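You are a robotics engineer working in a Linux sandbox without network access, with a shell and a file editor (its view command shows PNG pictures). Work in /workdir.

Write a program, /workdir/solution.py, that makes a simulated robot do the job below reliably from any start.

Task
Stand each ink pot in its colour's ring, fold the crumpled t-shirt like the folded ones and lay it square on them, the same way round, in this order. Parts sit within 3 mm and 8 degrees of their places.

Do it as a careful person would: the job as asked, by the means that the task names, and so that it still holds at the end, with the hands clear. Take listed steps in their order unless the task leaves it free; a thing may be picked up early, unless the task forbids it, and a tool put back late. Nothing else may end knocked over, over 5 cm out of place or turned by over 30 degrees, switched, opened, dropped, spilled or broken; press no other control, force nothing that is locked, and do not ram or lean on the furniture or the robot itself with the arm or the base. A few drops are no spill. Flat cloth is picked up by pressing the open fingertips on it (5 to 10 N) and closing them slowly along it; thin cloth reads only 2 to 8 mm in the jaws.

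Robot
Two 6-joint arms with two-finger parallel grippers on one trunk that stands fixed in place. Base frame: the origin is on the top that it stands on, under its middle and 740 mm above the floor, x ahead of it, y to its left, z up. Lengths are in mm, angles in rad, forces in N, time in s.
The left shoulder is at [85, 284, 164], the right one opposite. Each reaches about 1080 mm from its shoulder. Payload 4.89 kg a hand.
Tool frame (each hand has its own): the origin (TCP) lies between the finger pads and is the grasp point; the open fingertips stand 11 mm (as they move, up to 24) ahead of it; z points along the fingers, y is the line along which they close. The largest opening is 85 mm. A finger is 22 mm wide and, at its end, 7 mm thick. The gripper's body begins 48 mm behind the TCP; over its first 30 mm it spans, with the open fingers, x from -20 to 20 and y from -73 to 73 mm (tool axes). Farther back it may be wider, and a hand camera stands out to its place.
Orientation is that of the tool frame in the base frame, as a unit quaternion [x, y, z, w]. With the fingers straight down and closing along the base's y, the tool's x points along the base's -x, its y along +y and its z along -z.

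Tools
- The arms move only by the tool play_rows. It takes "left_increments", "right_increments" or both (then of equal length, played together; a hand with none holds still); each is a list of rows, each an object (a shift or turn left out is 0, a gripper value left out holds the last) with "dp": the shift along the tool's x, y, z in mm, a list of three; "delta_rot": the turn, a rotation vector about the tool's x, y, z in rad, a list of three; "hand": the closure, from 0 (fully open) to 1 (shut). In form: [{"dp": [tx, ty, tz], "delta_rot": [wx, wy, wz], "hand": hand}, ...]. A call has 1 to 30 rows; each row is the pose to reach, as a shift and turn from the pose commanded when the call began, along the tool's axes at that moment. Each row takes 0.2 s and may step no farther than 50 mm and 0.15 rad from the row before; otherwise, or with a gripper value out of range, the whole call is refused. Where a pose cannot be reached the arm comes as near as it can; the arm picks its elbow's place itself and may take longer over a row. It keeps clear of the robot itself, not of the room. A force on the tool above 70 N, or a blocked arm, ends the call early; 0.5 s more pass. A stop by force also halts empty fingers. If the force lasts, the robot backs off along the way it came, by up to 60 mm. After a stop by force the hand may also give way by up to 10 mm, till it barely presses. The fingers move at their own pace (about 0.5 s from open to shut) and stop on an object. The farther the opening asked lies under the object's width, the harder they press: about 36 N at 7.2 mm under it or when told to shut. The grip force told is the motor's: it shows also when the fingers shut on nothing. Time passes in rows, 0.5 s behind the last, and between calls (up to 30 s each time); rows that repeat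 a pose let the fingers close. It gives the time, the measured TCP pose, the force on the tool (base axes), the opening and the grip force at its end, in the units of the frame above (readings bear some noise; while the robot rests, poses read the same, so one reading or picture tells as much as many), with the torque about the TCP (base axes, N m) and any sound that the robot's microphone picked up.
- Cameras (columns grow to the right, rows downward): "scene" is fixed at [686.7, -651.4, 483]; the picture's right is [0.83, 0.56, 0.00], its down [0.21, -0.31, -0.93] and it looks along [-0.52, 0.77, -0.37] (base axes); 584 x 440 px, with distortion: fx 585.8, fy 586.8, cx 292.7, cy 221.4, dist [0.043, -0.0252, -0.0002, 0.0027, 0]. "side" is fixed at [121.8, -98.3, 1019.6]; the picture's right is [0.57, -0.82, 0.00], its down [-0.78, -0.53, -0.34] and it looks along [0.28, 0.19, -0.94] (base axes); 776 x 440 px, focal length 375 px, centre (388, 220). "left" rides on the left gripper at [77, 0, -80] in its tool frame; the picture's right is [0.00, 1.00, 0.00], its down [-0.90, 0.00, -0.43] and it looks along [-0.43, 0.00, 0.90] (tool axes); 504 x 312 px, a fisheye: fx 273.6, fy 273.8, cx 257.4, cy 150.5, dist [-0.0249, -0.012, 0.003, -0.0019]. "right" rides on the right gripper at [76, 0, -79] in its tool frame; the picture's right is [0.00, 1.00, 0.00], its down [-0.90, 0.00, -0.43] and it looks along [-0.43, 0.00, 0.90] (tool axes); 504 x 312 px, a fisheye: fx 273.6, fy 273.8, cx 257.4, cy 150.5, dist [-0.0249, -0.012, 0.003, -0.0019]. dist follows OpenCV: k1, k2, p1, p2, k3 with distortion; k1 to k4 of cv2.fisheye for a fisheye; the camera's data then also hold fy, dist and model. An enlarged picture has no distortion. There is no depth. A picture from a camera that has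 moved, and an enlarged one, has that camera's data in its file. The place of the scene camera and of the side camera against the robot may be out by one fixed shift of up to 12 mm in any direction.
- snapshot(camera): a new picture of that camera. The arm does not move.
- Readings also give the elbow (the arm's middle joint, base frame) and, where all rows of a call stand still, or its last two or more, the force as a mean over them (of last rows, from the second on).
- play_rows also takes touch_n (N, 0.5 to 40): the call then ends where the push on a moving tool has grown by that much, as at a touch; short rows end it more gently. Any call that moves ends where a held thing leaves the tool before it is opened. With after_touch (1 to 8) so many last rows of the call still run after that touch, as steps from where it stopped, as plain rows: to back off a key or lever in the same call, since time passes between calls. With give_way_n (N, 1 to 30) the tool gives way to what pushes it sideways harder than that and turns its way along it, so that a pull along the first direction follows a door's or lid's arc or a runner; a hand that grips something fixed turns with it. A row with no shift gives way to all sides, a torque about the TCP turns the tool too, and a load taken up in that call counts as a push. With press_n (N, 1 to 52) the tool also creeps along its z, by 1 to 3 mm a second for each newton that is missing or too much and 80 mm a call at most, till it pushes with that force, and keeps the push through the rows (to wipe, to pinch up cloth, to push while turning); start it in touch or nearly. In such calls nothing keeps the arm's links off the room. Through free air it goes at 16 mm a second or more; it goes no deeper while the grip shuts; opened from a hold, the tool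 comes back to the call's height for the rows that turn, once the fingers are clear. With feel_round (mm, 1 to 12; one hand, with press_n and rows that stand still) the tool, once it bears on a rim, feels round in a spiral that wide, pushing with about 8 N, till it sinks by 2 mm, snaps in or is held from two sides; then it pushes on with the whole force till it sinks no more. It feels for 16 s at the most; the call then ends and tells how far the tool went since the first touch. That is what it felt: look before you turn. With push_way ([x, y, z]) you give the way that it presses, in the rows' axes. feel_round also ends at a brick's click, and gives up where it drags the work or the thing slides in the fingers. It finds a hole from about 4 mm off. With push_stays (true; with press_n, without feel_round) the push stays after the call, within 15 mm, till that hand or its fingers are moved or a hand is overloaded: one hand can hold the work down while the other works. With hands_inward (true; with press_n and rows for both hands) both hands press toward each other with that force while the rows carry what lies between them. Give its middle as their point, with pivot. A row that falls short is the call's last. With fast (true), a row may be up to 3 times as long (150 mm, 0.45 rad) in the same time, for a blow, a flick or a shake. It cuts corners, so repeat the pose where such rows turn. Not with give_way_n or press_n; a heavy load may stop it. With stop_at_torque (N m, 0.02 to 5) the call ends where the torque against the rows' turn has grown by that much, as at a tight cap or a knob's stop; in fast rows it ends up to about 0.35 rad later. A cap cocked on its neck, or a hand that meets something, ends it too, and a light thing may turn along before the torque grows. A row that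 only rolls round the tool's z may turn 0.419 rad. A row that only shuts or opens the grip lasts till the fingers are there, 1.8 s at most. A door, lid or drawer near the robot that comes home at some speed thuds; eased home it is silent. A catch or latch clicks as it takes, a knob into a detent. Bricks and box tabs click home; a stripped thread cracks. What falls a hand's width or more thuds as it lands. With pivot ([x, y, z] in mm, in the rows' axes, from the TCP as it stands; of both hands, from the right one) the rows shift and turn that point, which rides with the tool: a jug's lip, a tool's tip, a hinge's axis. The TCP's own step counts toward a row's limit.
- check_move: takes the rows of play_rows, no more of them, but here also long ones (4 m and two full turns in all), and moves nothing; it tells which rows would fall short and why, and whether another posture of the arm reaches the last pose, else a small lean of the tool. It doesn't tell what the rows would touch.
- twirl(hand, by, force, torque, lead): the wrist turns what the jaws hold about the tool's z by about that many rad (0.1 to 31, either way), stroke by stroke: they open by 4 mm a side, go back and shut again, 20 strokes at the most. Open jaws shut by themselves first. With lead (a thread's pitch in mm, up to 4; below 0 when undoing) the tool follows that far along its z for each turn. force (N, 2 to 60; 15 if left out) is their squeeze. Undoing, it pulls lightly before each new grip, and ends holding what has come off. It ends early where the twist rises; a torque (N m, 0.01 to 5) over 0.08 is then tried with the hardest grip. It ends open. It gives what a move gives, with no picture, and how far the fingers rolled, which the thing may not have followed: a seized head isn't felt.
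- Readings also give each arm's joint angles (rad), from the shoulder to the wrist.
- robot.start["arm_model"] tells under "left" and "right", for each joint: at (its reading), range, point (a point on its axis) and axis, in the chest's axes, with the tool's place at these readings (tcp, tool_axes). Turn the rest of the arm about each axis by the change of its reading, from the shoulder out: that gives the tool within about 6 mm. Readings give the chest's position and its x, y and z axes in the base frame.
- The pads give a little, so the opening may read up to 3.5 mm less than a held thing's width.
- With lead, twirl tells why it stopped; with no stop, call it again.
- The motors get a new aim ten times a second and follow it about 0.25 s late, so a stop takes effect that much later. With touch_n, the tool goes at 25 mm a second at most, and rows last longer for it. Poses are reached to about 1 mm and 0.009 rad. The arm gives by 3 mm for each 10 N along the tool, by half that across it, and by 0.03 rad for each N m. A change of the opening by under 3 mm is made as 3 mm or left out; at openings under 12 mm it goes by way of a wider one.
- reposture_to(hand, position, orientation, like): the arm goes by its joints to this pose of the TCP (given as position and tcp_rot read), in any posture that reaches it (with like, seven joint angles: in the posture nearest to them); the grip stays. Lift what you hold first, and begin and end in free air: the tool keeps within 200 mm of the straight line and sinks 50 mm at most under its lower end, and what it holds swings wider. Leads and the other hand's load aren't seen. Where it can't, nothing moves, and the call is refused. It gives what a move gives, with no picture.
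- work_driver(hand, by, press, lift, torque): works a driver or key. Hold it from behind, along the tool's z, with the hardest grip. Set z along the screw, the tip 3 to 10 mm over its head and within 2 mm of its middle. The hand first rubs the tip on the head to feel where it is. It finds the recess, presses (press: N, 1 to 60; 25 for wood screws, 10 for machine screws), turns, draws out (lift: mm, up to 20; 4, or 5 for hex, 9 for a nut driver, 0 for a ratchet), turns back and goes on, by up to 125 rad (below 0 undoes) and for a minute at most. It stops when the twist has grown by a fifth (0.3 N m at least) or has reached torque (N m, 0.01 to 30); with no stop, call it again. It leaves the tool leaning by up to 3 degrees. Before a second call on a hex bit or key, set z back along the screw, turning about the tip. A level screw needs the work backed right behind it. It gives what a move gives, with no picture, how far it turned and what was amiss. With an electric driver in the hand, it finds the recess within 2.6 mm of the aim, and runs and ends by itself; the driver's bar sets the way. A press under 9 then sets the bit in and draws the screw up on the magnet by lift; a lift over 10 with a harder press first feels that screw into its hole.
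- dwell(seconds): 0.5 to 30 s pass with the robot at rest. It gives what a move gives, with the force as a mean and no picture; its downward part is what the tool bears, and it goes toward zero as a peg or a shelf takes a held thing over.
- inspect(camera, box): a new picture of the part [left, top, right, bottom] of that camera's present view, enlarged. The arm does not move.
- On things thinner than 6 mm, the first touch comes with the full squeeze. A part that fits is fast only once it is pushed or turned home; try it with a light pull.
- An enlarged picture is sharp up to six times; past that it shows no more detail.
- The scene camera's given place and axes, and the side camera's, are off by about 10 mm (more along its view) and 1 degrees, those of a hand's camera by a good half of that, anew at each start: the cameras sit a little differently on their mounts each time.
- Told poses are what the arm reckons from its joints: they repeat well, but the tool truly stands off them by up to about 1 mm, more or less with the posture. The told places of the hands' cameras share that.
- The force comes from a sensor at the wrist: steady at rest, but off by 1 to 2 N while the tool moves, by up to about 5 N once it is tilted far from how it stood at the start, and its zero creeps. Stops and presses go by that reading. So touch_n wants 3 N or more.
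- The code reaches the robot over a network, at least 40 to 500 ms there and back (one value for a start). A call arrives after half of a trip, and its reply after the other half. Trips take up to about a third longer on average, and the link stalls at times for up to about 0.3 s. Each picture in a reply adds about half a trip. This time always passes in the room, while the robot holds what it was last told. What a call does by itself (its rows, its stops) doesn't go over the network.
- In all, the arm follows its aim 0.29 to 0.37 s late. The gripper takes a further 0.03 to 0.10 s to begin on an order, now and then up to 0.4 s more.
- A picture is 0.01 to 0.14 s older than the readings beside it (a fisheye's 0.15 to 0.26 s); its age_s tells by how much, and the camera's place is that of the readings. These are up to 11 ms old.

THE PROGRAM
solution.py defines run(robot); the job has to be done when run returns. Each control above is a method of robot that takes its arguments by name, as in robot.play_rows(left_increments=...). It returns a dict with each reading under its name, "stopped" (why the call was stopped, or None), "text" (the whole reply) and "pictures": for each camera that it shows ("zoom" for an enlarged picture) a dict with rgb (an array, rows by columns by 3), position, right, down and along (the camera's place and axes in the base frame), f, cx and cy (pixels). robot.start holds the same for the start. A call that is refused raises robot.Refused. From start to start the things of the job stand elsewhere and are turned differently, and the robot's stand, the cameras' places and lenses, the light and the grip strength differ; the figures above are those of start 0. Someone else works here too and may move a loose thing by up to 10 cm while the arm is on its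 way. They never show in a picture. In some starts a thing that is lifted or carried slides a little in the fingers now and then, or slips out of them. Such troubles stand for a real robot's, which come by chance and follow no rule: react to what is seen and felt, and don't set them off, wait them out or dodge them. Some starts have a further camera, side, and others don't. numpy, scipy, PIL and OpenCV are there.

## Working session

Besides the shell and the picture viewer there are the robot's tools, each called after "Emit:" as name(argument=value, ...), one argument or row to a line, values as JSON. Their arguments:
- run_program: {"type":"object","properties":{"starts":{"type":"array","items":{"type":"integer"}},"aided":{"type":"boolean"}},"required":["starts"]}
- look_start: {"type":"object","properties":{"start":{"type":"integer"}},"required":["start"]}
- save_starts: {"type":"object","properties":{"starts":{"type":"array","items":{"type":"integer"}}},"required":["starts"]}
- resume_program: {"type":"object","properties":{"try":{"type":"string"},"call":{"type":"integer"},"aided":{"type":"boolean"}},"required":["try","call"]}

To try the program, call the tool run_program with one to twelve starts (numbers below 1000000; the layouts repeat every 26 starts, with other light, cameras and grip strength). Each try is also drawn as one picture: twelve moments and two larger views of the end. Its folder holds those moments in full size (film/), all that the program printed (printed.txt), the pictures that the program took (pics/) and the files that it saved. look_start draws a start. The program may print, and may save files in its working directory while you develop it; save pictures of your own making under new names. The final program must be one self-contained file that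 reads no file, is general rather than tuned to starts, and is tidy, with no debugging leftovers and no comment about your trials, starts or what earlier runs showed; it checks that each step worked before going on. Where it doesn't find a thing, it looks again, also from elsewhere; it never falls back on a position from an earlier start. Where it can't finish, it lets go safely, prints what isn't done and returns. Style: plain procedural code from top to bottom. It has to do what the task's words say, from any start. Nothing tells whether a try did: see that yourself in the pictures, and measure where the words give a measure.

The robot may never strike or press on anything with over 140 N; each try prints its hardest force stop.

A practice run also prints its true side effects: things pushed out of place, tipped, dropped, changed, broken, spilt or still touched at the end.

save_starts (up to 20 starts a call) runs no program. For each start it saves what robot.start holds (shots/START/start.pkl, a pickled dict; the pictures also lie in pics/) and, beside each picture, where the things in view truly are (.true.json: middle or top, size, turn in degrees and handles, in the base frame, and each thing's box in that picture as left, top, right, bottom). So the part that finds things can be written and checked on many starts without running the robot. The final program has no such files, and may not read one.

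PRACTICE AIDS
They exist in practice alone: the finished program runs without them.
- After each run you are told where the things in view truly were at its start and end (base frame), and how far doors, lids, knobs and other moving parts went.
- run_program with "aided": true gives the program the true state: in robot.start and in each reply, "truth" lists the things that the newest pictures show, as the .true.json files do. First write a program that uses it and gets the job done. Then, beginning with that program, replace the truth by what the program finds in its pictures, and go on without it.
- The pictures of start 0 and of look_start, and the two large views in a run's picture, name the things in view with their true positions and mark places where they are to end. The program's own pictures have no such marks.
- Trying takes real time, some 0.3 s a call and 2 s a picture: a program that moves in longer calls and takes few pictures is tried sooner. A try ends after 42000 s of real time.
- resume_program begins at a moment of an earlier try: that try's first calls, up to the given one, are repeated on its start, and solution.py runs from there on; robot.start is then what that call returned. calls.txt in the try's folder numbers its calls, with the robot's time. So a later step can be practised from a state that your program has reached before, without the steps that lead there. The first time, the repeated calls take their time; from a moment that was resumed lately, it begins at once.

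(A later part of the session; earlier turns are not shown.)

Emit:
run_program(
  starts=[185,187,211,206,207,237,213,232,239,258,182,186],
)

```text
start 185: the program did not end by itself; ended at 344 s after 138 calls; force stops 0; side effects: stamped tee is still touched; picture: runs/040_start185/film.png
truly, at the start (base frame, mm): red ink pot middle [134.0, -288.0, 25.0], turned 131.0 degrees; orange ink pot middle [215.0, -76.0, 25.0], turned -28.0 degrees; green ink pot middle [212.0, -233.0, 25.0], turned 115.0 degrees; teal ink pot middle [407.0, -151.0, 25.0], turned -24.0 degrees; black ink pot middle [262.0, -157.0, 25.0], turned 43.0 degrees; crumpled cream t-shirt middle [311.0, 59.0, 21.0], its own corners (two of the hem, then the upper outer ends) [[350.0, 45.0, 3.0], [366.0, 63.0, 2.0], [316.0, 155.0, 1.0], [401.0, -44.0, 2.0]], the middle of its top edge [303.0, 10.0, 1.0], 29% lying open
truly, at the end (base frame, mm): red ink pot middle [435.0, -325.0, 30.0], turned 30.0 degrees; orange ink pot middle [382.0, -325.0, 30.0], turned -87.0 degrees; green ink pot middle [326.0, -325.0, 30.0], turned 115.0 degrees; teal ink pot middle [273.0, -326.0, 30.0], turned -24.0 degrees; black ink pot middle [219.0, -326.0, 30.0], turned 45.0 degrees; crumpled cream t-shirt middle [181.0, 464.0, 203.0], its own corners (two of the hem, then the upper outer ends) [[185.0, 417.0, 85.0], [179.0, 551.0, 78.0], [183.0, 536.0, 197.0], [185.0, 371.0, 193.0]], the middle of its top edge [184.0, 465.0, 105.0], 9% lying open; folded cream t-shirt middle [312.0, 465.0, 31.0], turned 91.0 degrees; folded cream t-shirt middle [302.0, 461.0, 10.0], turned 89.0 degrees

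start 187: the program did not end by itself; ended at 380 s after 131 calls; force stops 0; side effects: stamped tee is still touched; picture: runs/040_start187/film.png
truly, at the start (base frame, mm): red ink pot middle [252.0, -57.0, 25.0], turned 11.0 degrees; orange ink pot middle [484.0, -25.0, 25.0], turned -135.0 degrees; green ink pot middle [374.0, -8.0, 25.0], turned 110.0 degrees; teal ink pot middle [410.0, -102.0, 25.0], turned 11.0 degrees; black ink pot middle [133.0, -18.0, 25.0], turned -158.0 degrees; crumpled cream t-shirt middle [310.0, 234.0, 21.0], its own corners (two of the hem, then the upper outer ends) [[350.0, 222.0, 3.0], [364.0, 241.0, 2.0], [311.0, 330.0, 1.0], [405.0, 136.0, 2.0]], the middle of its top edge [305.0, 186.0, 1.0], 28% lying open; ink pot rack middle [327.0, -225.0, 10.0], turned 90.0 degrees
truly, at the end (base frame, mm): red ink pot middle [436.0, -226.0, 30.0], turned -8.0 degrees; orange ink pot middle [381.0, -226.0, 30.0], turned -144.0 degrees; green ink pot middle [328.0, -226.0, 30.0], turned 90.0 degrees; teal ink pot middle [273.0, -226.0, 30.0], turned 1.0 degrees; black ink pot middle [220.0, -225.0, 30.0], turned 162.0 degrees; crumpled cream t-shirt middle [312.0, 45.0, 198.0], its own corners (two of the hem, then the upper outer ends) [[291.0, 35.0, 80.0], [350.0, 30.0, 93.0], [370.0, 37.0, 196.0], [276.0, 38.0, 174.0]], the middle of its top edge [314.0, 55.0, 87.0], 8% lying open; ink pot rack middle [327.0, -225.0, 10.0], turned 90.0 degrees

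start 211: the program did not end by itself; ended at 326 s after 134 calls; force stops 0; side effects: stamped tee is still touched; picture: runs/040_start211/film.png
truly, at the start (base frame, mm): red ink pot middle [134.0, -288.0, 25.0], turned 131.0 degrees; orange ink pot middle [215.0, -76.0, 25.0], turned -28.0 degrees; green ink pot middle [212.0, -233.0, 25.0], turned 115.0 degrees; teal ink pot middle [407.0, -151.0, 25.0], turned -24.0 degrees; black ink pot middle [262.0, -157.0, 25.0], turned 43.0 degrees; crumpled cream t-shirt middle [311.0, 59.0, 21.0], its own corners (two of the hem, then the upper outer ends) [[350.0, 45.0, 3.0], [366.0, 63.0, 2.0], [316.0, 155.0, 1.0], [401.0, -44.0, 2.0]], the middle of its top edge [303.0, 10.0, 1.0], 29% lying open; ink pot rack middle [327.0, -325.0, 10.0], turned 90.0 degrees
truly, at the end (base frame, mm): red ink pot middle [435.0, -325.0, 30.0], turned 31.0 degrees; orange ink pot middle [380.0, -325.0, 30.0], turned -98.0 degrees; green ink pot middle [328.0, -326.0, 30.0], turned 115.0 degrees; teal ink pot middle [273.0, -326.0, 30.0], turned -24.0 degrees; black ink pot middle [218.0, -326.0, 30.0], turned 44.0 degrees; crumpled cream t-shirt middle [323.0, 481.0, 58.0], its own corners (two of the hem, then the upper outer ends) [[213.0, 432.0, 57.0], [240.0, 568.0, 23.0], [336.0, 571.0, 51.0], [322.0, 400.0, 50.0]], the middle of its top edge [223.0, 488.0, 58.0], 26% lying open; folded cream t-shirt middle [312.0, 465.0, 31.0], turned 91.0 degrees; folded cream t-shirt middle [302.0, 461.0, 10.0], turned 89.0 degrees

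start 206: the program did not end by itself; ended at 365 s after 128 calls; force stops 0; side effects: stamped tee is still touched; picture: runs/040_start206/film.png
truly, at the start (base frame, mm): red ink pot middle [378.0, -42.0, 25.0], turned -122.0 degrees; orange ink pot middle [95.0, -91.0, 25.0], turned 86.0 degrees; green ink pot middle [467.0, -44.0, 25.0], turned 85.0 degrees; teal ink pot middle [190.0, 4.0, 25.0], turned -124.0 degrees; black ink pot middle [255.0, -18.0, 25.0], turned -103.0 degrees; crumpled cream t-shirt middle [345.0, 209.0, 21.0], its own corners (two of the hem, then the upper outer ends) [[376.0, 182.0, 2.0], [397.0, 194.0, 2.0], [384.0, 297.0, 1.0], [392.0, 81.0, 2.0]], the middle of its top edge [320.0, 167.0, 1.0], 28% lying open; ink pot rack middle [327.0, -225.0, 10.0], turned 90.0 degrees
truly, at the end (base frame, mm): red ink pot middle [434.0, -224.0, 30.0], turned -133.0 degrees; orange ink pot middle [380.0, -224.0, 30.0], turned 36.0 degrees; green ink pot middle [326.0, -224.0, 30.0], turned 76.0 degrees; teal ink pot middle [272.0, -224.0, 30.0], turned -164.0 degrees; black ink pot middle [218.0, -224.0, 30.0], turned -93.0 degrees; crumpled cream t-shirt middle [182.0, 565.0, 195.0], its own corners (two of the hem, then the upper outer ends) [[194.0, 516.0, 102.0], [181.0, 622.0, 100.0], [174.0, 570.0, 134.0], [194.0, 527.0, 174.0]], the middle of its top edge [149.0, 558.0, 83.0], 10% lying open; folded cream t-shirt middle [312.0, 565.0, 31.0], turned 91.0 degrees; folded cream t-shirt middle [302.0, 561.0, 10.0], turned 89.0 degrees

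start 207: the program did not end by itself; ended at 353 s after 134 calls; force stops 0; side effects: stamped tee is still touched; picture: runs/040_start207/film.png
truly, at the start (base frame, mm): red ink pot middle [237.0, -34.0, 25.0], turned 3.0 degrees; orange ink pot middle [148.0, -31.0, 25.0], turned -113.0 degrees; green ink pot middle [370.0, -20.0, 25.0], turned -76.0 degrees; teal ink pot middle [437.0, -78.0, 25.0], turned 13.0 degrees; black ink pot middle [473.0, -138.0, 25.0], turned 9.0 degrees; crumpled cream t-shirt middle [221.0, 211.0, 21.0], its own corners (two of the hem, then the upper outer ends) [[261.0, 199.0, 2.0], [275.0, 218.0, 2.0], [223.0, 308.0, 1.0], [314.0, 111.0, 2.0]], the middle of its top edge [215.0, 163.0, 1.0], 28% lying open; ink pot rack middle [327.0, -225.0, 10.0], turned 90.0 degrees
truly, at the end (base frame, mm): red ink pot middle [433.0, -225.0, 30.0], turned -27.0 degrees; orange ink pot middle [379.0, -225.0, 30.0], turned -153.0 degrees; green ink pot middle [326.0, -225.0, 30.0], turned -86.0 degrees; teal ink pot middle [271.0, -225.0, 30.0], turned 3.0 degrees; black ink pot middle [217.0, -225.0, 30.0], turned -1.0 degrees; crumpled cream t-shirt middle [323.0, 565.0, 60.0], its own corners (two of the hem, then the upper outer ends) [[230.0, 534.0, 59.0], [210.0, 631.0, 53.0], [313.0, 638.0, 55.0], [319.0, 489.0, 59.0]], the middle of its top edge [216.0, 558.0, 52.0], 22% lying open; folded cream t-shirt middle [312.0, 565.0, 31.0], turned 91.0 degrees; folded cream t-shirt middle [302.0, 561.0, 10.0], turned 89.0 degrees

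start 237: the program ran to its end; ended at 84 s after 53 calls; force stops 0; side effects: none; picture: runs/040_start237/film.png
truly, at the start (base frame, mm): red ink pot middle [134.0, -288.0, 25.0], turned 131.0 degrees; orange ink pot middle [215.0, -76.0, 25.0], turned -28.0 degrees; green ink pot middle [212.0, -233.0, 25.0], turned 115.0 degrees; teal ink pot middle [407.0, -151.0, 25.0], turned -24.0 degrees; black ink pot middle [262.0, -157.0, 25.0], turned 43.0 degrees; crumpled cream t-shirt middle [311.0, 59.0, 21.0], its own corners (two of the hem, then the upper outer ends) [[350.0, 45.0, 3.0], [366.0, 63.0, 2.0], [316.0, 155.0, 1.0], [401.0, -44.0, 2.0]], the middle of its top edge [303.0, 10.0, 1.0], 29% lying open; ink pot rack middle [327.0, -325.0, 10.0], turned 90.0 degrees
truly, at the end (base frame, mm): red ink pot middle [134.0, -288.0, 25.0], turned 131.0 degrees; orange ink pot middle [215.0, -76.0, 25.0], turned -28.0 degrees; green ink pot middle [212.0, -233.0, 25.0], turned 115.0 degrees; teal ink pot middle [272.0, -326.0, 30.0], turned -25.0 degrees; black ink pot middle [262.0, -157.0, 25.0], turned 43.0 degrees; crumpled cream t-shirt middle [311.0, 59.0, 21.0], its own corners (two of the hem, then the upper outer ends) [[350.0, 45.0, 3.0], [366.0, 63.0, 2.0], [316.0, 155.0, 1.0], [401.0, -44.0, 2.0]], the middle of its top edge [303.0, 10.0, 1.0], 29% lying open; ink pot rack middle [327.0, -326.0, 10.0], turned 90.0 degrees; folded cream t-shirt middle [312.0, 465.0, 31.0], turned 91.0 degrees; folded cream t-shirt middle [302.0, 461.0, 10.0], turned 89.0 degrees
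Stopped: -26 is not a number from 0 to 312. Not done: stand the ink pots in their rings; fold the t-shirt and lay it on the pile.

start 213: the program did not end by itself; ended at 373 s after 129 calls; force stops 0; side effects: stamped tee is still touched; picture: runs/040_start213/film.png
truly, at the start (base frame, mm): red ink pot middle [252.0, -57.0, 25.0], turned 11.0 degrees; orange ink pot middle [484.0, -25.0, 25.0], turned -135.0 degrees; green ink pot middle [374.0, -8.0, 25.0], turned 110.0 degrees; teal ink pot middle [410.0, -102.0, 25.0], turned 11.0 degrees; black ink pot middle [133.0, -18.0, 25.0], turned -158.0 degrees; crumpled cream t-shirt middle [310.0, 234.0, 21.0], its own corners (two of the hem, then the upper outer ends) [[350.0, 222.0, 3.0], [364.0, 241.0, 2.0], [311.0, 330.0, 1.0], [405.0, 136.0, 2.0]], the middle of its top edge [305.0, 186.0, 1.0], 28% lying open; ink pot rack middle [327.0, -225.0, 10.0], turned 90.0 degrees
truly, at the end (base frame, mm): red ink pot middle [435.0, -224.0, 30.0], turned -8.0 degrees; orange ink pot middle [380.0, -224.0, 30.0], turned -145.0 degrees; green ink pot middle [327.0, -224.0, 30.0], turned 90.0 degrees; teal ink pot middle [272.0, -224.0, 30.0], turned 1.0 degrees; black ink pot middle [219.0, -224.0, 30.0], turned 162.0 degrees; crumpled cream t-shirt middle [232.0, 405.0, 227.0], its own corners (two of the hem, then the upper outer ends) [[240.0, 371.0, 128.0], [253.0, 435.0, 116.0], [260.0, 470.0, 215.0], [216.0, 365.0, 207.0]], the middle of its top edge [201.0, 406.0, 117.0], 10% lying open; folded cream t-shirt middle [312.0, 565.0, 31.0], turned 91.0 degrees; folded cream t-shirt middle [302.0, 561.0, 10.0], turned 89.0 degrees

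start 232: the program did not end by itself; ended at 369 s after 141 calls; force stops 0; side effects: stamped tee is still touched; picture: runs/040_start232/film.png
truly, at the start (base frame, mm): red ink pot middle [378.0, -42.0, 25.0], turned -122.0 degrees; orange ink pot middle [95.0, -91.0, 25.0], turned 86.0 degrees; green ink pot middle [467.0, -44.0, 25.0], turned 85.0 degrees; teal ink pot middle [190.0, 4.0, 25.0], turned -124.0 degrees; black ink pot middle [255.0, -18.0, 25.0], turned -103.0 degrees; crumpled cream t-shirt middle [345.0, 209.0, 21.0], its own corners (two of the hem, then the upper outer ends) [[376.0, 182.0, 2.0], [397.0, 194.0, 2.0], [384.0, 297.0, 1.0], [392.0, 81.0, 2.0]], the middle of its top edge [320.0, 167.0, 1.0], 28% lying open; ink pot rack middle [327.0, -225.0, 10.0], turned 90.0 degrees
truly, at the end (base frame, mm): red ink pot middle [435.0, -224.0, 30.0], turned -132.0 degrees; orange ink pot middle [380.0, -225.0, 30.0], turned 27.0 degrees; green ink pot middle [327.0, -225.0, 30.0], turned 76.0 degrees; teal ink pot middle [274.0, -224.0, 30.0], turned -165.0 degrees; black ink pot middle [219.0, -224.0, 30.0], turned -113.0 degrees; crumpled cream t-shirt middle [326.0, 61.0, 16.0], its own corners (two of the hem, then the upper outer ends) [[320.0, -20.0, 46.0], [359.0, 3.0, 48.0], [381.0, 71.0, 11.0], [294.0, 53.0, 23.0]], the middle of its top edge [335.0, -38.0, 2.0], 24% lying open; ink pot rack middle [327.0, -225.0, 10.0], turned 90.0 degrees

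start 239: the program did not end by itself; ended at 357 s after 135 calls; force stops 0; side effects: stamped tee is still touched; picture: runs/040_start239/film.png
truly, at the start (base frame, mm): red ink pot middle [252.0, -57.0, 25.0], turned 11.0 degrees; orange ink pot middle [484.0, -25.0, 25.0], turned -135.0 degrees; green ink pot middle [374.0, -8.0, 25.0], turned 110.0 degrees; teal ink pot middle [410.0, -102.0, 25.0], turned 11.0 degrees; black ink pot middle [133.0, -18.0, 25.0], turned -158.0 degrees; crumpled cream t-shirt middle [310.0, 234.0, 21.0], its own corners (two of the hem, then the upper outer ends) [[350.0, 222.0, 3.0], [364.0, 241.0, 2.0], [311.0, 330.0, 1.0], [405.0, 136.0, 2.0]], the middle of its top edge [305.0, 186.0, 1.0], 28% lying open
truly, at the end (base frame, mm): red ink pot middle [435.0, -224.0, 30.0], turned -9.0 degrees; orange ink pot middle [380.0, -224.0, 30.0], turned -145.0 degrees; green ink pot middle [327.0, -224.0, 30.0], turned 90.0 degrees; teal ink pot middle [272.0, -224.0, 30.0], turned 4.0 degrees; black ink pot middle [218.0, -224.0, 30.0], turned 162.0 degrees; crumpled cream t-shirt middle [182.0, 560.0, 222.0], its own corners (two of the hem, then the upper outer ends) [[184.0, 519.0, 114.0], [189.0, 609.0, 102.0], [189.0, 643.0, 186.0], [183.0, 517.0, 211.0]], the middle of its top edge [140.0, 548.0, 120.0], 9% lying open; folded cream t-shirt middle [312.0, 565.0, 31.0], turned 91.0 degrees; folded cream t-shirt middle [302.0, 561.0, 10.0], turned 89.0 degrees

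start 258: the program did not end by itself; ended at 348 s after 138 calls; force stops 0; side effects: stamped tee is still touched; picture: runs/040_start258/film.png
truly, at the start (base frame, mm): red ink pot middle [378.0, -42.0, 25.0], turned -122.0 degrees; orange ink pot middle [95.0, -91.0, 25.0], turned 86.0 degrees; green ink pot middle [467.0, -44.0, 25.0], turned 85.0 degrees; teal ink pot middle [190.0, 4.0, 25.0], turned -124.0 degrees; black ink pot middle [255.0, -18.0, 25.0], turned -103.0 degrees; crumpled cream t-shirt middle [345.0, 209.0, 21.0], its own corners (two of the hem, then the upper outer ends) [[376.0, 182.0, 2.0], [397.0, 194.0, 2.0], [384.0, 297.0, 1.0], [392.0, 81.0, 2.0]], the middle of its top edge [320.0, 167.0, 1.0], 28% lying open; ink pot rack middle [327.0, -225.0, 10.0], turned 90.0 degrees
truly, at the end (base frame, mm): red ink pot middle [433.0, -225.0, 30.0], turned -131.0 degrees; orange ink pot middle [379.0, -224.0, 30.0], turned 36.0 degrees; green ink pot middle [325.0, -225.0, 30.0], turned 76.0 degrees; teal ink pot middle [271.0, -225.0, 30.0], turned -164.0 degrees; black ink pot middle [217.0, -225.0, 30.0], turned -103.0 degrees; crumpled cream t-shirt middle [184.0, 567.0, 227.0], its own corners (two of the hem, then the upper outer ends) [[189.0, 520.0, 130.0], [191.0, 651.0, 105.0], [183.0, 636.0, 208.0], [174.0, 522.0, 237.0]], the middle of its top edge [153.0, 557.0, 122.0], 10% lying open; folded cream t-shirt middle [312.0, 565.0, 31.0], turned 91.0 degrees; folded cream t-shirt middle [302.0, 561.0, 10.0], turned 89.0 degrees

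start 182: the program ran to its end; ended at 240 s after 96 calls; force stops 1, the hardest at 94 N; side effects: none; picture: runs/040_start182/film.png
truly, at the start (base frame, mm): red ink pot middle [502.0, -12.0, 25.0], turned -88.0 degrees; orange ink pot middle [257.0, -74.0, 25.0], turned 173.0 degrees; green ink pot middle [318.0, -2.0, 25.0], turned 147.0 degrees; teal ink pot middle [393.0, 12.0, 25.0], turned -10.0 degrees; black ink pot middle [357.0, -82.0, 25.0], turned 174.0 degrees; crumpled cream t-shirt middle [307.0, 216.0, 21.0], its own corners (two of the hem, then the upper outer ends) [[347.0, 204.0, 2.0], [361.0, 223.0, 2.0], [309.0, 313.0, 1.0], [400.0, 116.0, 2.0]], the middle of its top edge [301.0, 168.0, 1.0], 29% lying open; ink pot rack middle [377.0, -175.0, 10.0], turned 90.0 degrees
truly, at the end (base frame, mm): red ink pot middle [484.0, -175.0, 30.0], turned -98.0 degrees; orange ink pot middle [431.0, -175.0, 30.0], turned 140.0 degrees; green ink pot middle [378.0, -175.0, 30.0], turned 127.0 degrees; teal ink pot middle [322.0, -175.0, 30.0], turned -20.0 degrees; black ink pot middle [268.0, -175.0, 30.0], turned -166.0 degrees; crumpled cream t-shirt middle [307.0, 216.0, 21.0], its own corners (two of the hem, then the upper outer ends) [[347.0, 204.0, 2.0], [361.0, 223.0, 2.0], [309.0, 313.0, 1.0], [400.0, 116.0, 2.0]], the middle of its top edge [301.0, 168.0, 1.0], 29% lying open; folded cream t-shirt middle [362.0, 615.0, 31.0], turned 91.0 degrees; folded cream t-shirt middle [352.0, 611.0, 10.0], turned 89.0 degrees
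Stopped: the pile is not to be seen clearly. Not done: fold the t-shirt and lay it on the pile.

start 186: the program did not end by itself; ended at 366 s after 128 calls; force stops 0; side effects: stamped tee is still touched; picture: runs/040_start186/film.png
truly, at the start (base frame, mm): red ink pot middle [277.0, 27.0, 25.0], turned -24.0 degrees; orange ink pot middle [411.0, -36.0, 25.0], turned -102.0 degrees; green ink pot middle [517.0, 131.0, 25.0], turned -178.0 degrees; teal ink pot middle [155.0, 35.0, 25.0], turned -175.0 degrees; black ink pot middle [533.0, -105.0, 25.0], turned 37.0 degrees; crumpled cream t-shirt middle [376.0, 238.0, 21.0], its own corners (two of the hem, then the upper outer ends) [[418.0, 236.0, 2.0], [427.0, 259.0, 2.0], [352.0, 331.0, 1.0], [493.0, 167.0, 2.0]], the middle of its top edge [383.0, 190.0, 1.0], 29% lying open; ink pot rack middle [377.0, -175.0, 10.0], turned 90.0 degrees
truly, at the end (base frame, mm): red ink pot middle [484.0, -175.0, 30.0], turned -54.0 degrees; orange ink pot middle [430.0, -174.0, 30.0], turned -112.0 degrees; green ink pot middle [377.0, -175.0, 30.0], turned -157.0 degrees; teal ink pot middle [324.0, -174.0, 30.0], turned 145.0 degrees; black ink pot middle [268.0, -175.0, 30.0], turned 27.0 degrees; crumpled cream t-shirt middle [239.0, 614.0, 210.0], its own corners (two of the hem, then the upper outer ends) [[247.0, 562.0, 103.0], [252.0, 654.0, 84.0], [246.0, 679.0, 205.0], [245.0, 584.0, 222.0]], the middle of its top edge [235.0, 619.0, 103.0], 9% lying open; folded cream t-shirt middle [362.0, 615.0, 31.0], turned 91.0 degrees; folded cream t-shirt middle [352.0, 611.0, 10.0], turned 89.0 degrees
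```

```bash
cd /workdir; for s in 185 187 211 206 207 213 232 239 258 186; do echo == $s; grep -E "^  #|WATCH|VARIANT|STIFF" runs/040_start$s/log.txt | tail -3 | cut -c1-150; ls runs/040_start$s/my | grep -E "scene" | tr '\n' ' '; echo; done; echo; tail -12 runs/040_start237/log.txt | cut -c1-250; echo; grep -n -B12 -A6 "force" runs/040_start182/log.txt | cut -c1-250 | head -60; tail -32 runs/040_start182/log.txt | cut -c1-220
```

```text
== 185
  #130 t=337.0 real=5049 rows=12  l:[306, 269, 300] e=0 F=[-0.7, -0.8, 0.3]  w=8.0 r:[200, 154, 295] e=1 F=[0.7, -0.5, 0.1]  w=6.8  
  #134 t=339.8 real=5261 rows=4  l:[273, 358, 297] e=1 F=[0.2, -0.8, 0.9]  w=8.0 r:[198, 223, 298] e=0 F=[-0.3, -0.7, -1.2]  w=6.4  
WATCHDOG
040_carry6_scene.png 043_carry9_scene.png 046_carry10_scene.png 
== 187
  #129 t=373.6 real=5093 rows=2  l:[392, 101, 59] e=1 F=[-1.1, -0.5, -1.0]  w=56.2  
  #130 t=376.2 real=5353 rows=5  l:[394, 102, 29] e=1 F=[-0.7, -0.9, 1.5]  w=6.7  
WATCHDOG

== 211
  #128 t=318.1 real=4853 rows=29  l:[243, 430, 294] e=1 F=[-2.1, -1.7, 1.4]  w=6.3 r:[194, 283, 294] e=4 F=[0.5, 0.2, -0.9]  w=5.9  
  #129 t=319.9 real=4980 rows=5  l:[196, 534, 297] e=1 F=[-2.0, -2.7, 1.3]  w=5.9 r:[197, 383, 298] e=1 F=[0.1, 0.2, -1.6]  w=5.9  
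WATCHDOG
040_hang_scene.png 
== 206
  #126 t=360.0 real=5255 rows=29  l:[247, 523, 296] e=2 F=[0.3, -1.1, -0.2]  w=6.3 r:[204, 377, 294] e=2 F=[0.5, -0.7, -1.6]  w=6.6  
  #127 t=362.2 real=5397 rows=5  l:[197, 637, 296] e=1 F=[-0.4, -0.8, 0.3]  w=6.3 r:[197, 481, 298] e=0 F=[-0.7, 0.2, -1.2]  w=6.6  
WATCHDOG

== 207
  #128 t=345.4 real=5033 rows=29  l:[242, 521, 294] e=3 F=[-0.8, -1.6, -0.4]  w=6.4 r:[203, 374, 290] e=3 F=[0.6, -0.6, -1.4]  w=7.7  
  #129 t=347.1 real=5158 rows=5  l:[196, 632, 294] e=1 F=[-0.6, -1.5, -0.1]  w=6.4 r:[201, 478, 297] e=0 F=[0.3, 0.5, -1.0]  w=7.7  
WATCHDOG
040_hang_scene.png 
== 213
  #127 t=363.3 real=4738 rows=5  l:[398, 122, 31] e=0 F=[0.0, -0.3, 1.4]  w=6.6 r:[247, 112, 32] e=3 F=[0.9, -1.6, 7.7]  w=6.6  
  #128 t=366.4 real=4933 rows=11  l:[401, 70, 326] e=1 F=[-1.0, 0.5, -0.4]  w=6.6 r:[250, 58, 321] e=4 F=[0.9, -0.5, -0.2]  w=6.6  
WATCHDOG

== 232
  #139 t=366.4 real=5300 rows=1  l:[384, -21, 44] e=0 F=[-0.2, 1.0, 0.1]  w=2.3  
  #140 t=367.6 real=5393 rows=1  r:[260, -4, 50] e=0 F=[0.6, 0.5, 0.0]  w=5.7  
WATCHDOG

== 239
  #133 t=347.0 real=4872 rows=11  l:[407, 58, 325] e=2 F=[-0.8, 1.0, -1.2]  w=6.8 r:[258, 52, 323] e=3 F=[0.2, 1.1, -0.1]  w=7.1  
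  #134 t=353.6 real=5378 rows=29  l:[271, 470, 325] e=1 F=[-0.8, 0.2, -0.6]  w=6.5 r:[212, 331, 321] e=1 F=[-0.5, -1.2, 0.3]  w=6.8  
WATCHDOG

== 258
  #136 t=337.8 real=4860 rows=11  l:[388, 47, 323] e=3 F=[0.1, -0.7, -0.2]  w=5.9 r:[237, 51, 324] e=2 F=[-0.8, -0.1, -0.6]  w=7.3  
  #137 t=344.3 real=5338 rows=29  l:[264, 470, 326] e=2 F=[0.5, -0.7, -0.1]  w=5.9 r:[205, 330, 319] e=1 F=[-0.7, 1.3, 0.3]  w=6.3  
WATCHDOG

== 186
  #126 t=356.5 real=4956 rows=2  r:[419, 153, 59] e=0 F=[-0.7, 0.8, 2.1]  w=55.9  
  #127 t=359.1 real=5190 rows=5  r:[419, 154, 29] e=0 F=[-0.4, 1.0, 4.9]  w=6.7  
WATCHDOG


  TEXT time_s: 79.0 | left_position: [535.0, 571.5, 252.5] | left_tcp_rot: [-0.228, 0.973, -0.007, -0.015] | left_force: [0.1, 0.1, -0.4] | left_torque: [-0.01, 0.03, 0.01] | left_width: 85.3 | left_finger_force: 0.0 | le ... ght joints allow a turn 
  pic my/019_search call 48
   round [208.8, -73.6] grow -8.7 share 100.0
lying [205.6, -73.0] unlike x100 28.6
TRY 3 1 [205.6, -73.0]
   travel room 66.2
  #49 t=81.7 real=349 rows=6  l:[528, 572, 253] e=186 F=[-0.6, 0.3, -0.2]  w=85.3 r:[436, -207, 177] e=243 F=[-0.5, -0.3, -0.5]  w=85.3 stopped in row 3 (left hand): the arm was blocked (forearm on something outside) 
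  TEXT time_s: 81.7 | left_position: [528.2, 572.1, 253.3] | left_tcp_rot: [-0.237, 0.971, -0.008, -0.014] | left_force: [-0.6, 0.3, -0.2] | left_torque: [-0.06, -0.07, 0.0] | left_width: 85.3 | left_finger_force: 0.0 | l ... ght joints allow a turn 
  pic my/020_lying call 50
GAVE UP -26 is not a number from 0 to 312
  #51 t=83.4 real=356 rows=1  l:[528, 572, 253] e=0 F=[-1.0, 0.3, -0.2]  w=60.5 r:[436, -207, 177] e=0 F=[-0.7, -0.5, -0.3]  w=60.5  
  #52 t=84.4 real=360 rows=1  l:[528, 572, 253] e=0 F=[-0.5, 0.6, -0.3]  w=60.5 r:[436, -207, 177] e=0 F=[-0.8, -0.2, -0.1]  w=60.5  

9-  #4 t=8.3 real=34 rows=9  l:[425, 729, 260] e=3 F=[0.2, -0.2, -0.2]  w=85.1 r:[616, -188, 460] e=3 F=[0.3, -0.4, -0.4]  w=85.1  
10-  pic my/003_survey call 5
11-rack [0.9, [380.0, -172.0, 0.0]]
12-patches [[-0.5, 545.0, 1028.4, np.False_, 408.3], [-0.6, 876.8, -417.0, np.False_, 6189.8], [-0.8, 647.6, 687.3, np.False_, 250.9]]
13-edges [] walls [[180.0, 235.0]]
14-   travel room 92.0
15-  #6 t=13.5 real=56 rows=6  l:[429, 728, 259] e=2 F=[-0.3, 0.1, -0.3]  w=85.1 r:[766, -418, 449] e=1 F=[0.0, -0.4, 0.2]  w=85.1  
16-  pic my/004_survey call 7
17-rack [0.9, [380.0, -172.0, 0.0]]
18-patches [[-0.5, 545.0, 1028.4, np.False_, 408.3], [-0.8, 955.1, -342.8, np.False_, 9447.7], [-0.8, 647.6, 687.3, np.False_, 250.9]]
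19-edges [] walls [[180.0, 235.0]]
20-   travel room 92.0
21:  #8 t=18.7 real=76 rows=11  l:[452, 795, 326] e=193 F=[0.7, 0.2, 0.5]  w=80.8 r:[659, -579, 378] e=300 F=[0.3, -0.3, -0.1]  w=85.1 stopped in row 7 (left hand): the force on the tool passed its limit at 94 N (th 
22:  TEXT time_s: 18.7 | left_position: [452.5, 794.7, 326.5] | left_tcp_rot: [-0.426, 0.904, -0.004, 0.014] | left_force: [0.7, 0.2, 0.5] | left_torque: [-0.01, 0.09, 0.0] | left_width: 80.8 | left_finger_force: 4.4 | left_ ... l's z of: [2.793, -3.
23-  pic my/005_survey call 9
24-rack [0.9, [380.0, -172.0, 0.0]]
25-patches [[-0.7, 437.9, 771.8, np.True_, 244.3], [-0.8, 955.0, -343.0, np.False_, 9445.4]]
26-edges [] walls [[180.0, 235.0]]
27-   travel room 92.0
28-  #10 t=25.3 real=103 rows=12  l:[426, 728, 261] e=2 F=[0.3, 0.6, 0.0]  w=76.3 r:[427, -135, 305] e=3 F=[-0.3, -0.6, -0.7]  w=85.1  
--
130-pot 4 [503.1, -12.3] truth None
131-  #24 t=63.4 real=246 rows=4  r:[503, -13, 82] e=1 F=[0.4, 0.2, -0.5]  w=48.1  
132-  pic my/013_pot call 25
133-   round [502.9, -12.5] grow -17.3 share 85.0
134-pot 4 [502.9, -12.5] truth None
135-  #26 t=67.0 real=258 rows=4 {'touch_n': 6} r:[503, -12, 41] e=1 F=[-0.1, -0.6, -0.1] [0.09, 0.0, 0.0] w=48.1  
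136-  #27 t=69.1 real=266 rows=1  r:[503, -12, 42] e=0 F=[0.0, -0.2, 0.7]  w=31.7  
137-   travel room 77.4
138-  #28 t=72.6 real=280 rows=12  l:[428, 728, 259] e=1 F=[0.3, 0.1, -0.1]  w=85.1 r:[485, -175, 135] e=1 F=[0.1, 0.5, -0.1]  w=31.7  
139-  pic my/014_ring call 29
140-   round [485.3, -175.4] grow -3.8 share 90.0
141-ring 4 [485.3, -175.4] expected [485.4, -175.4] colour off x10 0.2
142:  #30 t=78.4 real=306 rows=8 {'touch_n': 6} r:[486, -176, 47] e=8 F=[0.0, -0.3, 1.4] [0.05, 0.0, 0.01] w=31.7 stopped in row 8 (right hand): the force on the tool changed by as much as was a 
143-  #31 t=80.3 real=314 rows=3  r:[486, -175, 125] e=0 F=[-0.2, 0.1, -0.4]  w=48.4  
144-TRY 3 0 [256.4, -74.0]
145-pot plan [[2.8, 'r', 0.0, True], [28.7, 'l', 0.0, True], [38.8, 'r', 18.0, True]]
146-   travel room 54.4
147-  #32 t=82.8 real=321 rows=6  l:[428, 728, 260] e=1 F=[0.2, 0.1, -0.4]  w=85.1 r:[256, -74, 127] e=2 F=[0.6, -0.4, -0.6]  w=48.4  
148-  pic my/015_pot call 33
--
163-pot 3 [208.6, -47.7] truth None
164-  #39 t=91.6 real=354 rows=4  r:[209, -48, 82] e=1 F=[0.1, -0.1, 0.2]  w=48.4  
165-  pic my/018_pot call 40
166-   round [208.7, -47.7] grow -4.8 share 100.0
167-pot 3 [208.7, -47.7] truth None
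168-  #41 t=95.2 real=368 rows=4 {'touch_n': 6} r:[209, -48, 41] e=1 F=[0.4, -0.3, 0.1] [0.05, 0.07, 0.0] w=48.4  
169-  #42 t=96.9 real=374 rows=1  r:[209, -48, 41] e=0 F=[0.4, -0.1, 0.6]  w=32.0  
170-   travel room 41.8
171-  #43 t=101.1 real=393 rows=16  l:[428, 730, 260] e=1 F=[0.3, 0.0, -0.1]  w=85.1 r:[432, -176, 135] e=0 F=[0.3, -0.2, -0.7]  w=32.0  
172-  pic my/019_ring call 44
173-   round [430.9, -175.2] grow -1.7 share 95.0
174-ring 3 [430.9, -175.2] expected [431.3, -175.5] colour off x10 0.7
175:  #45 t=107.0 real=420 rows=8 {'touch_n': 6} r:[431, -175, 47] e=8 F=[0.3, -0.4, 0.7] [0.07, 0.07, 0.01] w=32.0 stopped in row 8 (right hand): the force on the tool changed by as much as was a 
176-  #46 t=108.8 real=429 rows=3  r:[431, -175, 125] e=0 F=[0.3, -0.4, -0.1]  w=48.4  
177-TRY 0 0 [356.4, -81.7]
178-pot plan [[32.7, 'l', 0.0, True], [39.1, 'r', 18.0, True], [52.8, 'r', -18.0, True]]
179-   travel room 46.3
180-  #47 t=115.0 real=448 rows=20  l:[357, -81, 124] e=1 F=[0.0, 0.3, 0.0]  w=48.4 r:[430, -728, 261] e=3 F=[0.0, -0.5, -0.5]  w=48.4  
181-  pic my/020_pot call 48
   travel room 92.0
  #81 t=197.8 real=763 rows=29  l:[428, 728, 260] e=0 F=[0.5, -0.2, -0.3]  w=48.4 r:[925, -367, 280] e=1 F=[-0.2, 0.0, 0.1]  w=85.1  
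  #82 t=200.0 real=770 rows=6  l:[428, 729, 260] e=1 F=[0.4, 0.1, -0.6]  w=48.4 r:[924, -381, 280] e=1 F=[0.3, 0.1, 0.2]  w=85.1  
  pic my/031_pile call 83
look right 21.0 None
   travel room 92.0
  #84 t=206.5 real=791 rows=23  l:[427, 729, 260] e=1 F=[0.4, -0.1, -0.2]  w=48.4 r:[889, -314, 276] e=0 F=[0.6, -0.1, 0.5]  w=85.1  
  pic my/032_pile call 85
look right 34.8 [398.4, 66.6]
pile [1169.3, -146.0, 90.0] [261.0, 241.5] scoops [-4.5, 27.0] votes x10 -58.8
   travel room 92.0
  #86 t=212.6 real=810 rows=20  l:[954, 3, 254] e=1 F=[2.5, 2.4, 1.7]  w=85.1 r:[426, -728, 261] e=2 F=[0.6, -0.3, 0.4]  w=85.1  
  pic my/033_pile call 87
look left 47.7 [577.9, 83.0]
   travel room 90.9
  #88 t=220.2 real=835 rows=29  l:[932, -49, 256] e=1 F=[2.0, 2.6, 1.6]  w=85.1 r:[428, -728, 261] e=1 F=[0.4, 0.0, -0.2]  w=85.1  
  #89 t=222.5 real=842 rows=6  l:[922, -59, 256] e=0 F=[2.0, 1.6, 1.9]  w=85.1 r:[428, -728, 260] e=1 F=[0.4, 0.0, 0.2]  w=85.1  
  pic my/034_pile call 90
look left 47.7 [577.9, 83.0]
   travel room 73.5
  #91 t=229.0 real=866 rows=23  l:[957, 1, 260] e=0 F=[1.5, 2.0, 1.0]  w=85.1 r:[428, -729, 261] e=1 F=[0.4, -0.5, -0.1]  w=85.1  
  pic my/035_pile call 92
look left 53.0 [577.9, 83.6]
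pile [1387.3, -221.7, 121.2] [565.5, 338.1] scoops [17.9, 29.5] votes x10 -14.5
   travel room 92.0
  #93 t=236.1 real=891 rows=25  l:[429, 730, 258] e=3 F=[0.4, -0.4, -0.4]  w=85.1 r:[1052, -240, 332] e=4 F=[0.1, 0.0, 1.1]  w=85.1  
  pic my/036_pile call 94
look right 60.5 [174.4, 100.0]
pile [1329.3, -118.5, 180.0] [189.0, 124.5] scoops [0.0, -1.5] votes x10 1.9
GAVE UP the pile is not to be seen clearly
  #95 t=238.4 real=900 rows=1  l:[429, 730, 258] e=0 F=[-0.1, -0.1, -0.2]  w=60.5 r:[1051, -241, 331] e=1 F=[0.3, -0.1, 1.4]  w=60.5  
  #96 t=239.6 real=905 rows=1  l:[429, 730, 258] e=0 F=[-0.1, 0.1, -0.3]  w=60.5 r:[1051, -241, 331] e=0 F=[0.3, 0.0, 1.4]  w=60.5  
```

```bash
cd /workdir; cat src/40_room.py; sed -n 110,200p src/30_see.py
```

```text
# ---------------------------------------------------------------- the table and what is on it

BASE = frame((0, 0), 0)
CELL = 4.
MAP_X, MAP_Y = np.arange(-400, 1400, CELL), np.arange(-1000, 1200, CELL)
MAP = place(BASE, MAP_X[:, None], MAP_Y[None])[..., :2]
RACK_HALF = np.array([140., 32.])


def overview(pictures):
    """A map from several pictures: where the bare top shows, what was seen at all, and how much redder than blue it is."""
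    bare, warmth, nearest = np.zeros(MAP.shape[:2], bool), np.zeros(MAP.shape[:2]), np.full(MAP.shape[:2], 1000.)
    for picture in pictures:
        rgb, seen = plan_view(picture, BASE, MAP_X, MAP_Y, 5.)
        tint, _ = tints(rgb, 0.8)
        away = np.linalg.norm(MAP - picture['position'][:2], axis=2)
        better = ndimage.binary_erosion(seen, iterations=3) & (away < nearest)
        bare[better], warmth[better], nearest[better] = bare_mask(tint, seen)[better], (tint[..., 0] - tint[..., 1])[better], away[better]
    return bare, nearest < 1000, warmth


def find_edges(bare, seen, warmth):
    """The top's straight edges as (outward normal, distance from the origin), and those of them at which a wall rises."""
    labels, count = ndimage.label(opened(bare, 3))
    top = np.isin(labels, 1 + np.nonzero(np.bincount(labels.ravel())[1:] * CELL ** 2 > 250 ** 2)[0])
    if not top.any():
        return [], []
    outer = MAP[top & ~ndimage.binary_erosion(top)]
    rim = MAP[top & ndimage.binary_dilation(seen & ~top) & ndimage.binary_erosion(seen, iterations=5)]
    normals = direction(np.arange(0, 360, 0.5))
    limits = np.percentile(outer @ normals.T, 99, axis=0) - [[0], [12], [24], [36]]      # parts seen from afar may spill over an edge
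    support = np.array([(abs(rim @ normals.T - limit) < 10).sum(0) for limit in limits])
    limits, support = limits[support.argmax(0), np.arange(len(normals))], support.max(0).reshape(4, -1)
    best = support.sum(0).argmax()
    edges, walls = [], []
    for k in np.nonzero(support[:, best] * CELL > 200)[0] * support.shape[1] + best:
        along = rim @ normals[k]
        edges.append((normals[k], np.median(along[abs(along - limits[k]) < 14])))
        beyond = seen & (abs(MAP @ normals[k] - edges[-1][1] - 90) < 60)
        if not beyond.any() or np.median(warmth[beyond]) < np.median(warmth[top]) + 0.24:        # the floor is wood, the walls are grey
            walls.append(edges[-1])
    return edges, walls


def on_table(points):
    """How far these points are inside the top's edges."""
    points = np.asarray(points)[..., :2]
    return np.min([limit - points @ normal for normal, limit in STATE['edges']] + [np.full(points.shape[:-1], 1000.)], axis=0)


def find_rack(things, bare):
    """The frame of the long block that has bare top along both of its sides."""
    offsets = place(BASE, *np.meshgrid(*[np.arange(-44, 45) * CELL] * 2, indexing='ij'))
    best = 0.55, None
    for angle in range(0, 180, 4):
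        q = local(frame((0, 0), angle), offsets)
        parts = [(things, (abs(q) < RACK_HALF - 6).all(2))] + [(bare, (abs(q - [0, side * 52]) < [RACK_HALF[0], 8]).all(2)) for side in (1, -1)]
        shares = np.array([cv2.filter2D(mask.astype(np.float32), -1, (part / part.sum()).astype(np.float32)) for mask, part in parts])
        score = shares[0] * np.minimum(shares[1:].min(0) + 0.2, 1)
        if score.max() > best[0]:
            best = score.max(), frame(MAP.reshape(-1, 2)[score.argmax()], angle)
    log('rack', best)  # DEV
    return best[1]


def find_garments(things, seen):
    """The large patches on the top, the squarest first: middle, and whether all of it was in view."""
    labels, count = ndimage.label(opened(things, 6))
    patches = []
    for k in range(1, count + 1):
        points = MAP[labels == k]
        if len(points) * CELL ** 2 > 110 ** 2:
            border = ndimage.binary_dilation(labels == k, iterations=3) & (labels != k)
            fill = len(points) * CELL ** 2 / np.prod(np.add(cv2.minAreaRect(points.astype(np.float32))[1], CELL))
            patches.append((-fill, *points.mean(0), seen[border].mean() > 0.9, len(points) * CELL ** 2 / 100))
    log('patches', patches)  # DEV
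    return [(np.array([x, y]), whole) for _, x, y, whole, _ in sorted(patches)]


def read_overview(pictures):
    """Note the edges and walls; returns the rack's frame and the garments."""
    bare, seen, warmth = overview(pictures)
    STATE['edges'], walls = find_edges(bare, seen, warmth)
    STATE['walls'] = STATE['walls'][:1] + walls
    things = seen & ~bare & (on_table(MAP) > 12)
    rack = find_rack(ndimage.binary_fill_holes(closed(things, 3)), bare)
    if rack is not None:
        things &= outside(MAP, rack, RACK_HALF) > 15
    return rack, find_garments(things, seen)


def survey():
    """Look the top over, from further places while something is missing. Returns the pictures, the rack, the heap and the pile."""
    tag('survey')  # DEV
    views = {hand: viewpoint(hand, target, 0, 590)[1] for hand, target in (('left', (370, 400)), ('right', (340, -180)))}
    travel(views)
    pictures = [take(hand) for hand in HANDS]
    further = [(800, 550), (650, 50), (250, 650), (350, -550)]
    for attempt in range(7):
        rack, garments = read_overview(pictures)
        log('edges', [(heading(n), d) for n, d in STATE['edges']], 'walls', [(heading(n), d) for n, d in STATE['walls']])  # DEV
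        cut = [middle for middle, whole in garments if not whole and attempt < 3]
        if rack is not None and len(garments) == 2 and not cut:
            return pictures, rack, garments[1][0], garments[0][0]
        if not cut and not further:
            break
        target = cut[attempt % len(cut)] if cut else further.pop(0)
        cost, view, hand = min(((*viewpoint(hand, target, outward(hand, target), 560, 8), hand) for hand in HANDS), key=lambda o: o[0])
        if cost < 100:
            travel_alone(hand, view)
            pictures.append(take(hand))
    raise GiveUp('the rack, the t-shirt or the pile was not found')
    return np.array([a[i], b[j]]) + 0.01


def disc(radius):
    return cv2.getStructuringElement(cv2.MORPH_ELLIPSE, (2 * int(radius) + 1,) * 2)


def opened(mask, radius):
    return cv2.morphologyEx(mask.astype(np.uint8), cv2.MORPH_OPEN, disc(radius)) > 0


def closed(mask, radius):
    return cv2.morphologyEx(mask.astype(np.uint8), cv2.MORPH_CLOSE, disc(radius)) > 0


def bare_mask(tint, seen):
    """Where the green top shows."""
    green = -tint.mean(2)
    likely = seen & (tint[..., 0] < 0.05) & (green > 0.06)
    usual = np.median(green[likely]) if likely.any() else 1.
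    return seen & (tint[..., 0] < 0.08) & (green > usual / 2) & (green < usual + 0.16)


def cloth_mask(rgb, seen, step):
    """Pale cloth on the green top; doubtful pixels go to the side that no sharp edge parts them from. step: mm a pixel."""
    tint, light = tints(rgb, max(1.5 / step, 0.6))
    green = seen & (tint[..., 0] < -0.12) & (light > 3)
    if not green.any():
        return green
    table, floor = commonest(tint[green]), np.median(light[green])
    pale = seen & (np.linalg.norm(tint - table, axis=2) > 0.14) & (np.abs(tint - [0.04, -0.07]).max(2) < 0.16) & (light > floor - 0.1)
    if not pale.any():
        return pale
    cloth = np.median(tint[pale], 0)
    along = (tint - table) @ (cloth - table) / np.sum((cloth - table) ** 2)
    apart = np.linalg.norm(tint - cloth, axis=2)
    marks = np.zeros(seen.shape, np.int32)
    marks[opened((along < 0.4) & (np.linalg.norm(tint - table, axis=2) < apart), 4 / step) | opened(apart > 0.25, 11 / step)
          | opened(light < floor - 0.7, 5 / step) | ~seen] = 1
    marks[opened(seen & ((along > 0.85) & (apart < 0.12) & (light > floor - 0.25) | (rgb.min(2) > 246)), 4 / step)] = 2     # sun turns it white
    flooded = cv2.watershed((255 * np.sqrt(cv2.GaussianBlur(rgb, (0, 0), max(1 / step, 0.5)) / 255)).astype(np.uint8), marks)
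    mask = (flooded == 2) | ((flooded < 0) & (along > 0.6) & seen)
    return opened(ndimage.binary_fill_holes(closed(mask, 3 / step)), 4 / step)


def colour_steps(picture, middle, z, reach):
    """A function that tells how much the colour changes across points of the level z, from `apart` before them to as far behind."""
    offsets = np.arange(-reach, reach, 0.5)
    rgb, seen = plan_view(picture, frame(middle, 0), offsets, offsets, z)
    image = np.sqrt(cv2.GaussianBlur(rgb, (0, 0), 1.2))

    def steps(points, normals, apart):
        cells = [(2 * (points + side * apart * normals - middle[:2] + reach)).astype(np.float32) for side in (1, -1)]
        a, b = [cv2.remap(image, c[..., 1], c[..., 0], cv2.INTER_LINEAR) for c in cells]
        return np.linalg.norm(a - b, axis=-1) * np.minimum(*[cv2.remap(seen.astype(np.uint8), c[..., 1], c[..., 0], cv2.INTER_NEAREST) for c in cells])

    return steps


def nearest_edges(steps, points, normals):
    """How far along its normal the edge near each point lies, and how clear it is (0 to 1)."""
    out = np.arange(-3, 3.01, 0.25)
    profile = steps(points + out[:, None, None] * normals, normals, 1.)
    peak = np.maximum(profile - 0.7 * profile.max(0), 0) + 1e-9
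    return out @ peak / peak.sum(0), np.clip(profile.max(0) - 0.4, 0, 1)


def fit_round(picture, guess, circles, reach):
    """Where an upright round thing stands, from the colour steps along its outline. circles: (radius, z) of its top rim and,
    for a cylinder, of its foot. Looks within `reach` of the guess. Returns the place and the share of the outline that agrees."""
    top, eye = circles[0][1], picture['position']
    steps, normals = colour_steps(picture, guess, top, 60. + reach), direction(np.arange(0, 360, 6))

    def outline(middle):
        rims = np.array([eye[:2] + (middle + radius * normals - eye[:2]) * (eye[2] - top) / (eye[2] - z) for radius, z in circles])
        return rims[(rims * normals).sum(2).argmax(0), np.arange(len(normals))]

    shifts = place(BASE, *np.meshgrid(*[np.arange(-reach, reach + 0.1, 1.)] * 2))[..., :2].reshape(-1, 2)
    middle = guess[:2] + shifts[np.minimum(steps(outline(guess[:2]) + shifts[:, None], normals, 2.3), 4.).mean(1).argmax()]
    for _ in range(3):
        edge, weight = nearest_edges(steps, outline(middle), normals)
        fit = optimize.least_squares(lambda q: np.r_[weight * (normals @ q[:2] + q[2] - edge), 0.3 * q], np.zeros(3), loss='cauchy', f_scale=0.4).x
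        middle = middle + fit[:2]
    log('   round', middle, 'grow', fit[2] * 10, 'share', 100 * np.mean((abs(edge - fit[2]) < 1) & (weight > 0.3)))  # DEV
    return middle, np.mean((abs(edge - fit[2]) < 1) & (weight > 0.3)) * (1 - max(abs(fit[2]) - 1.5, 0) / 4)
```

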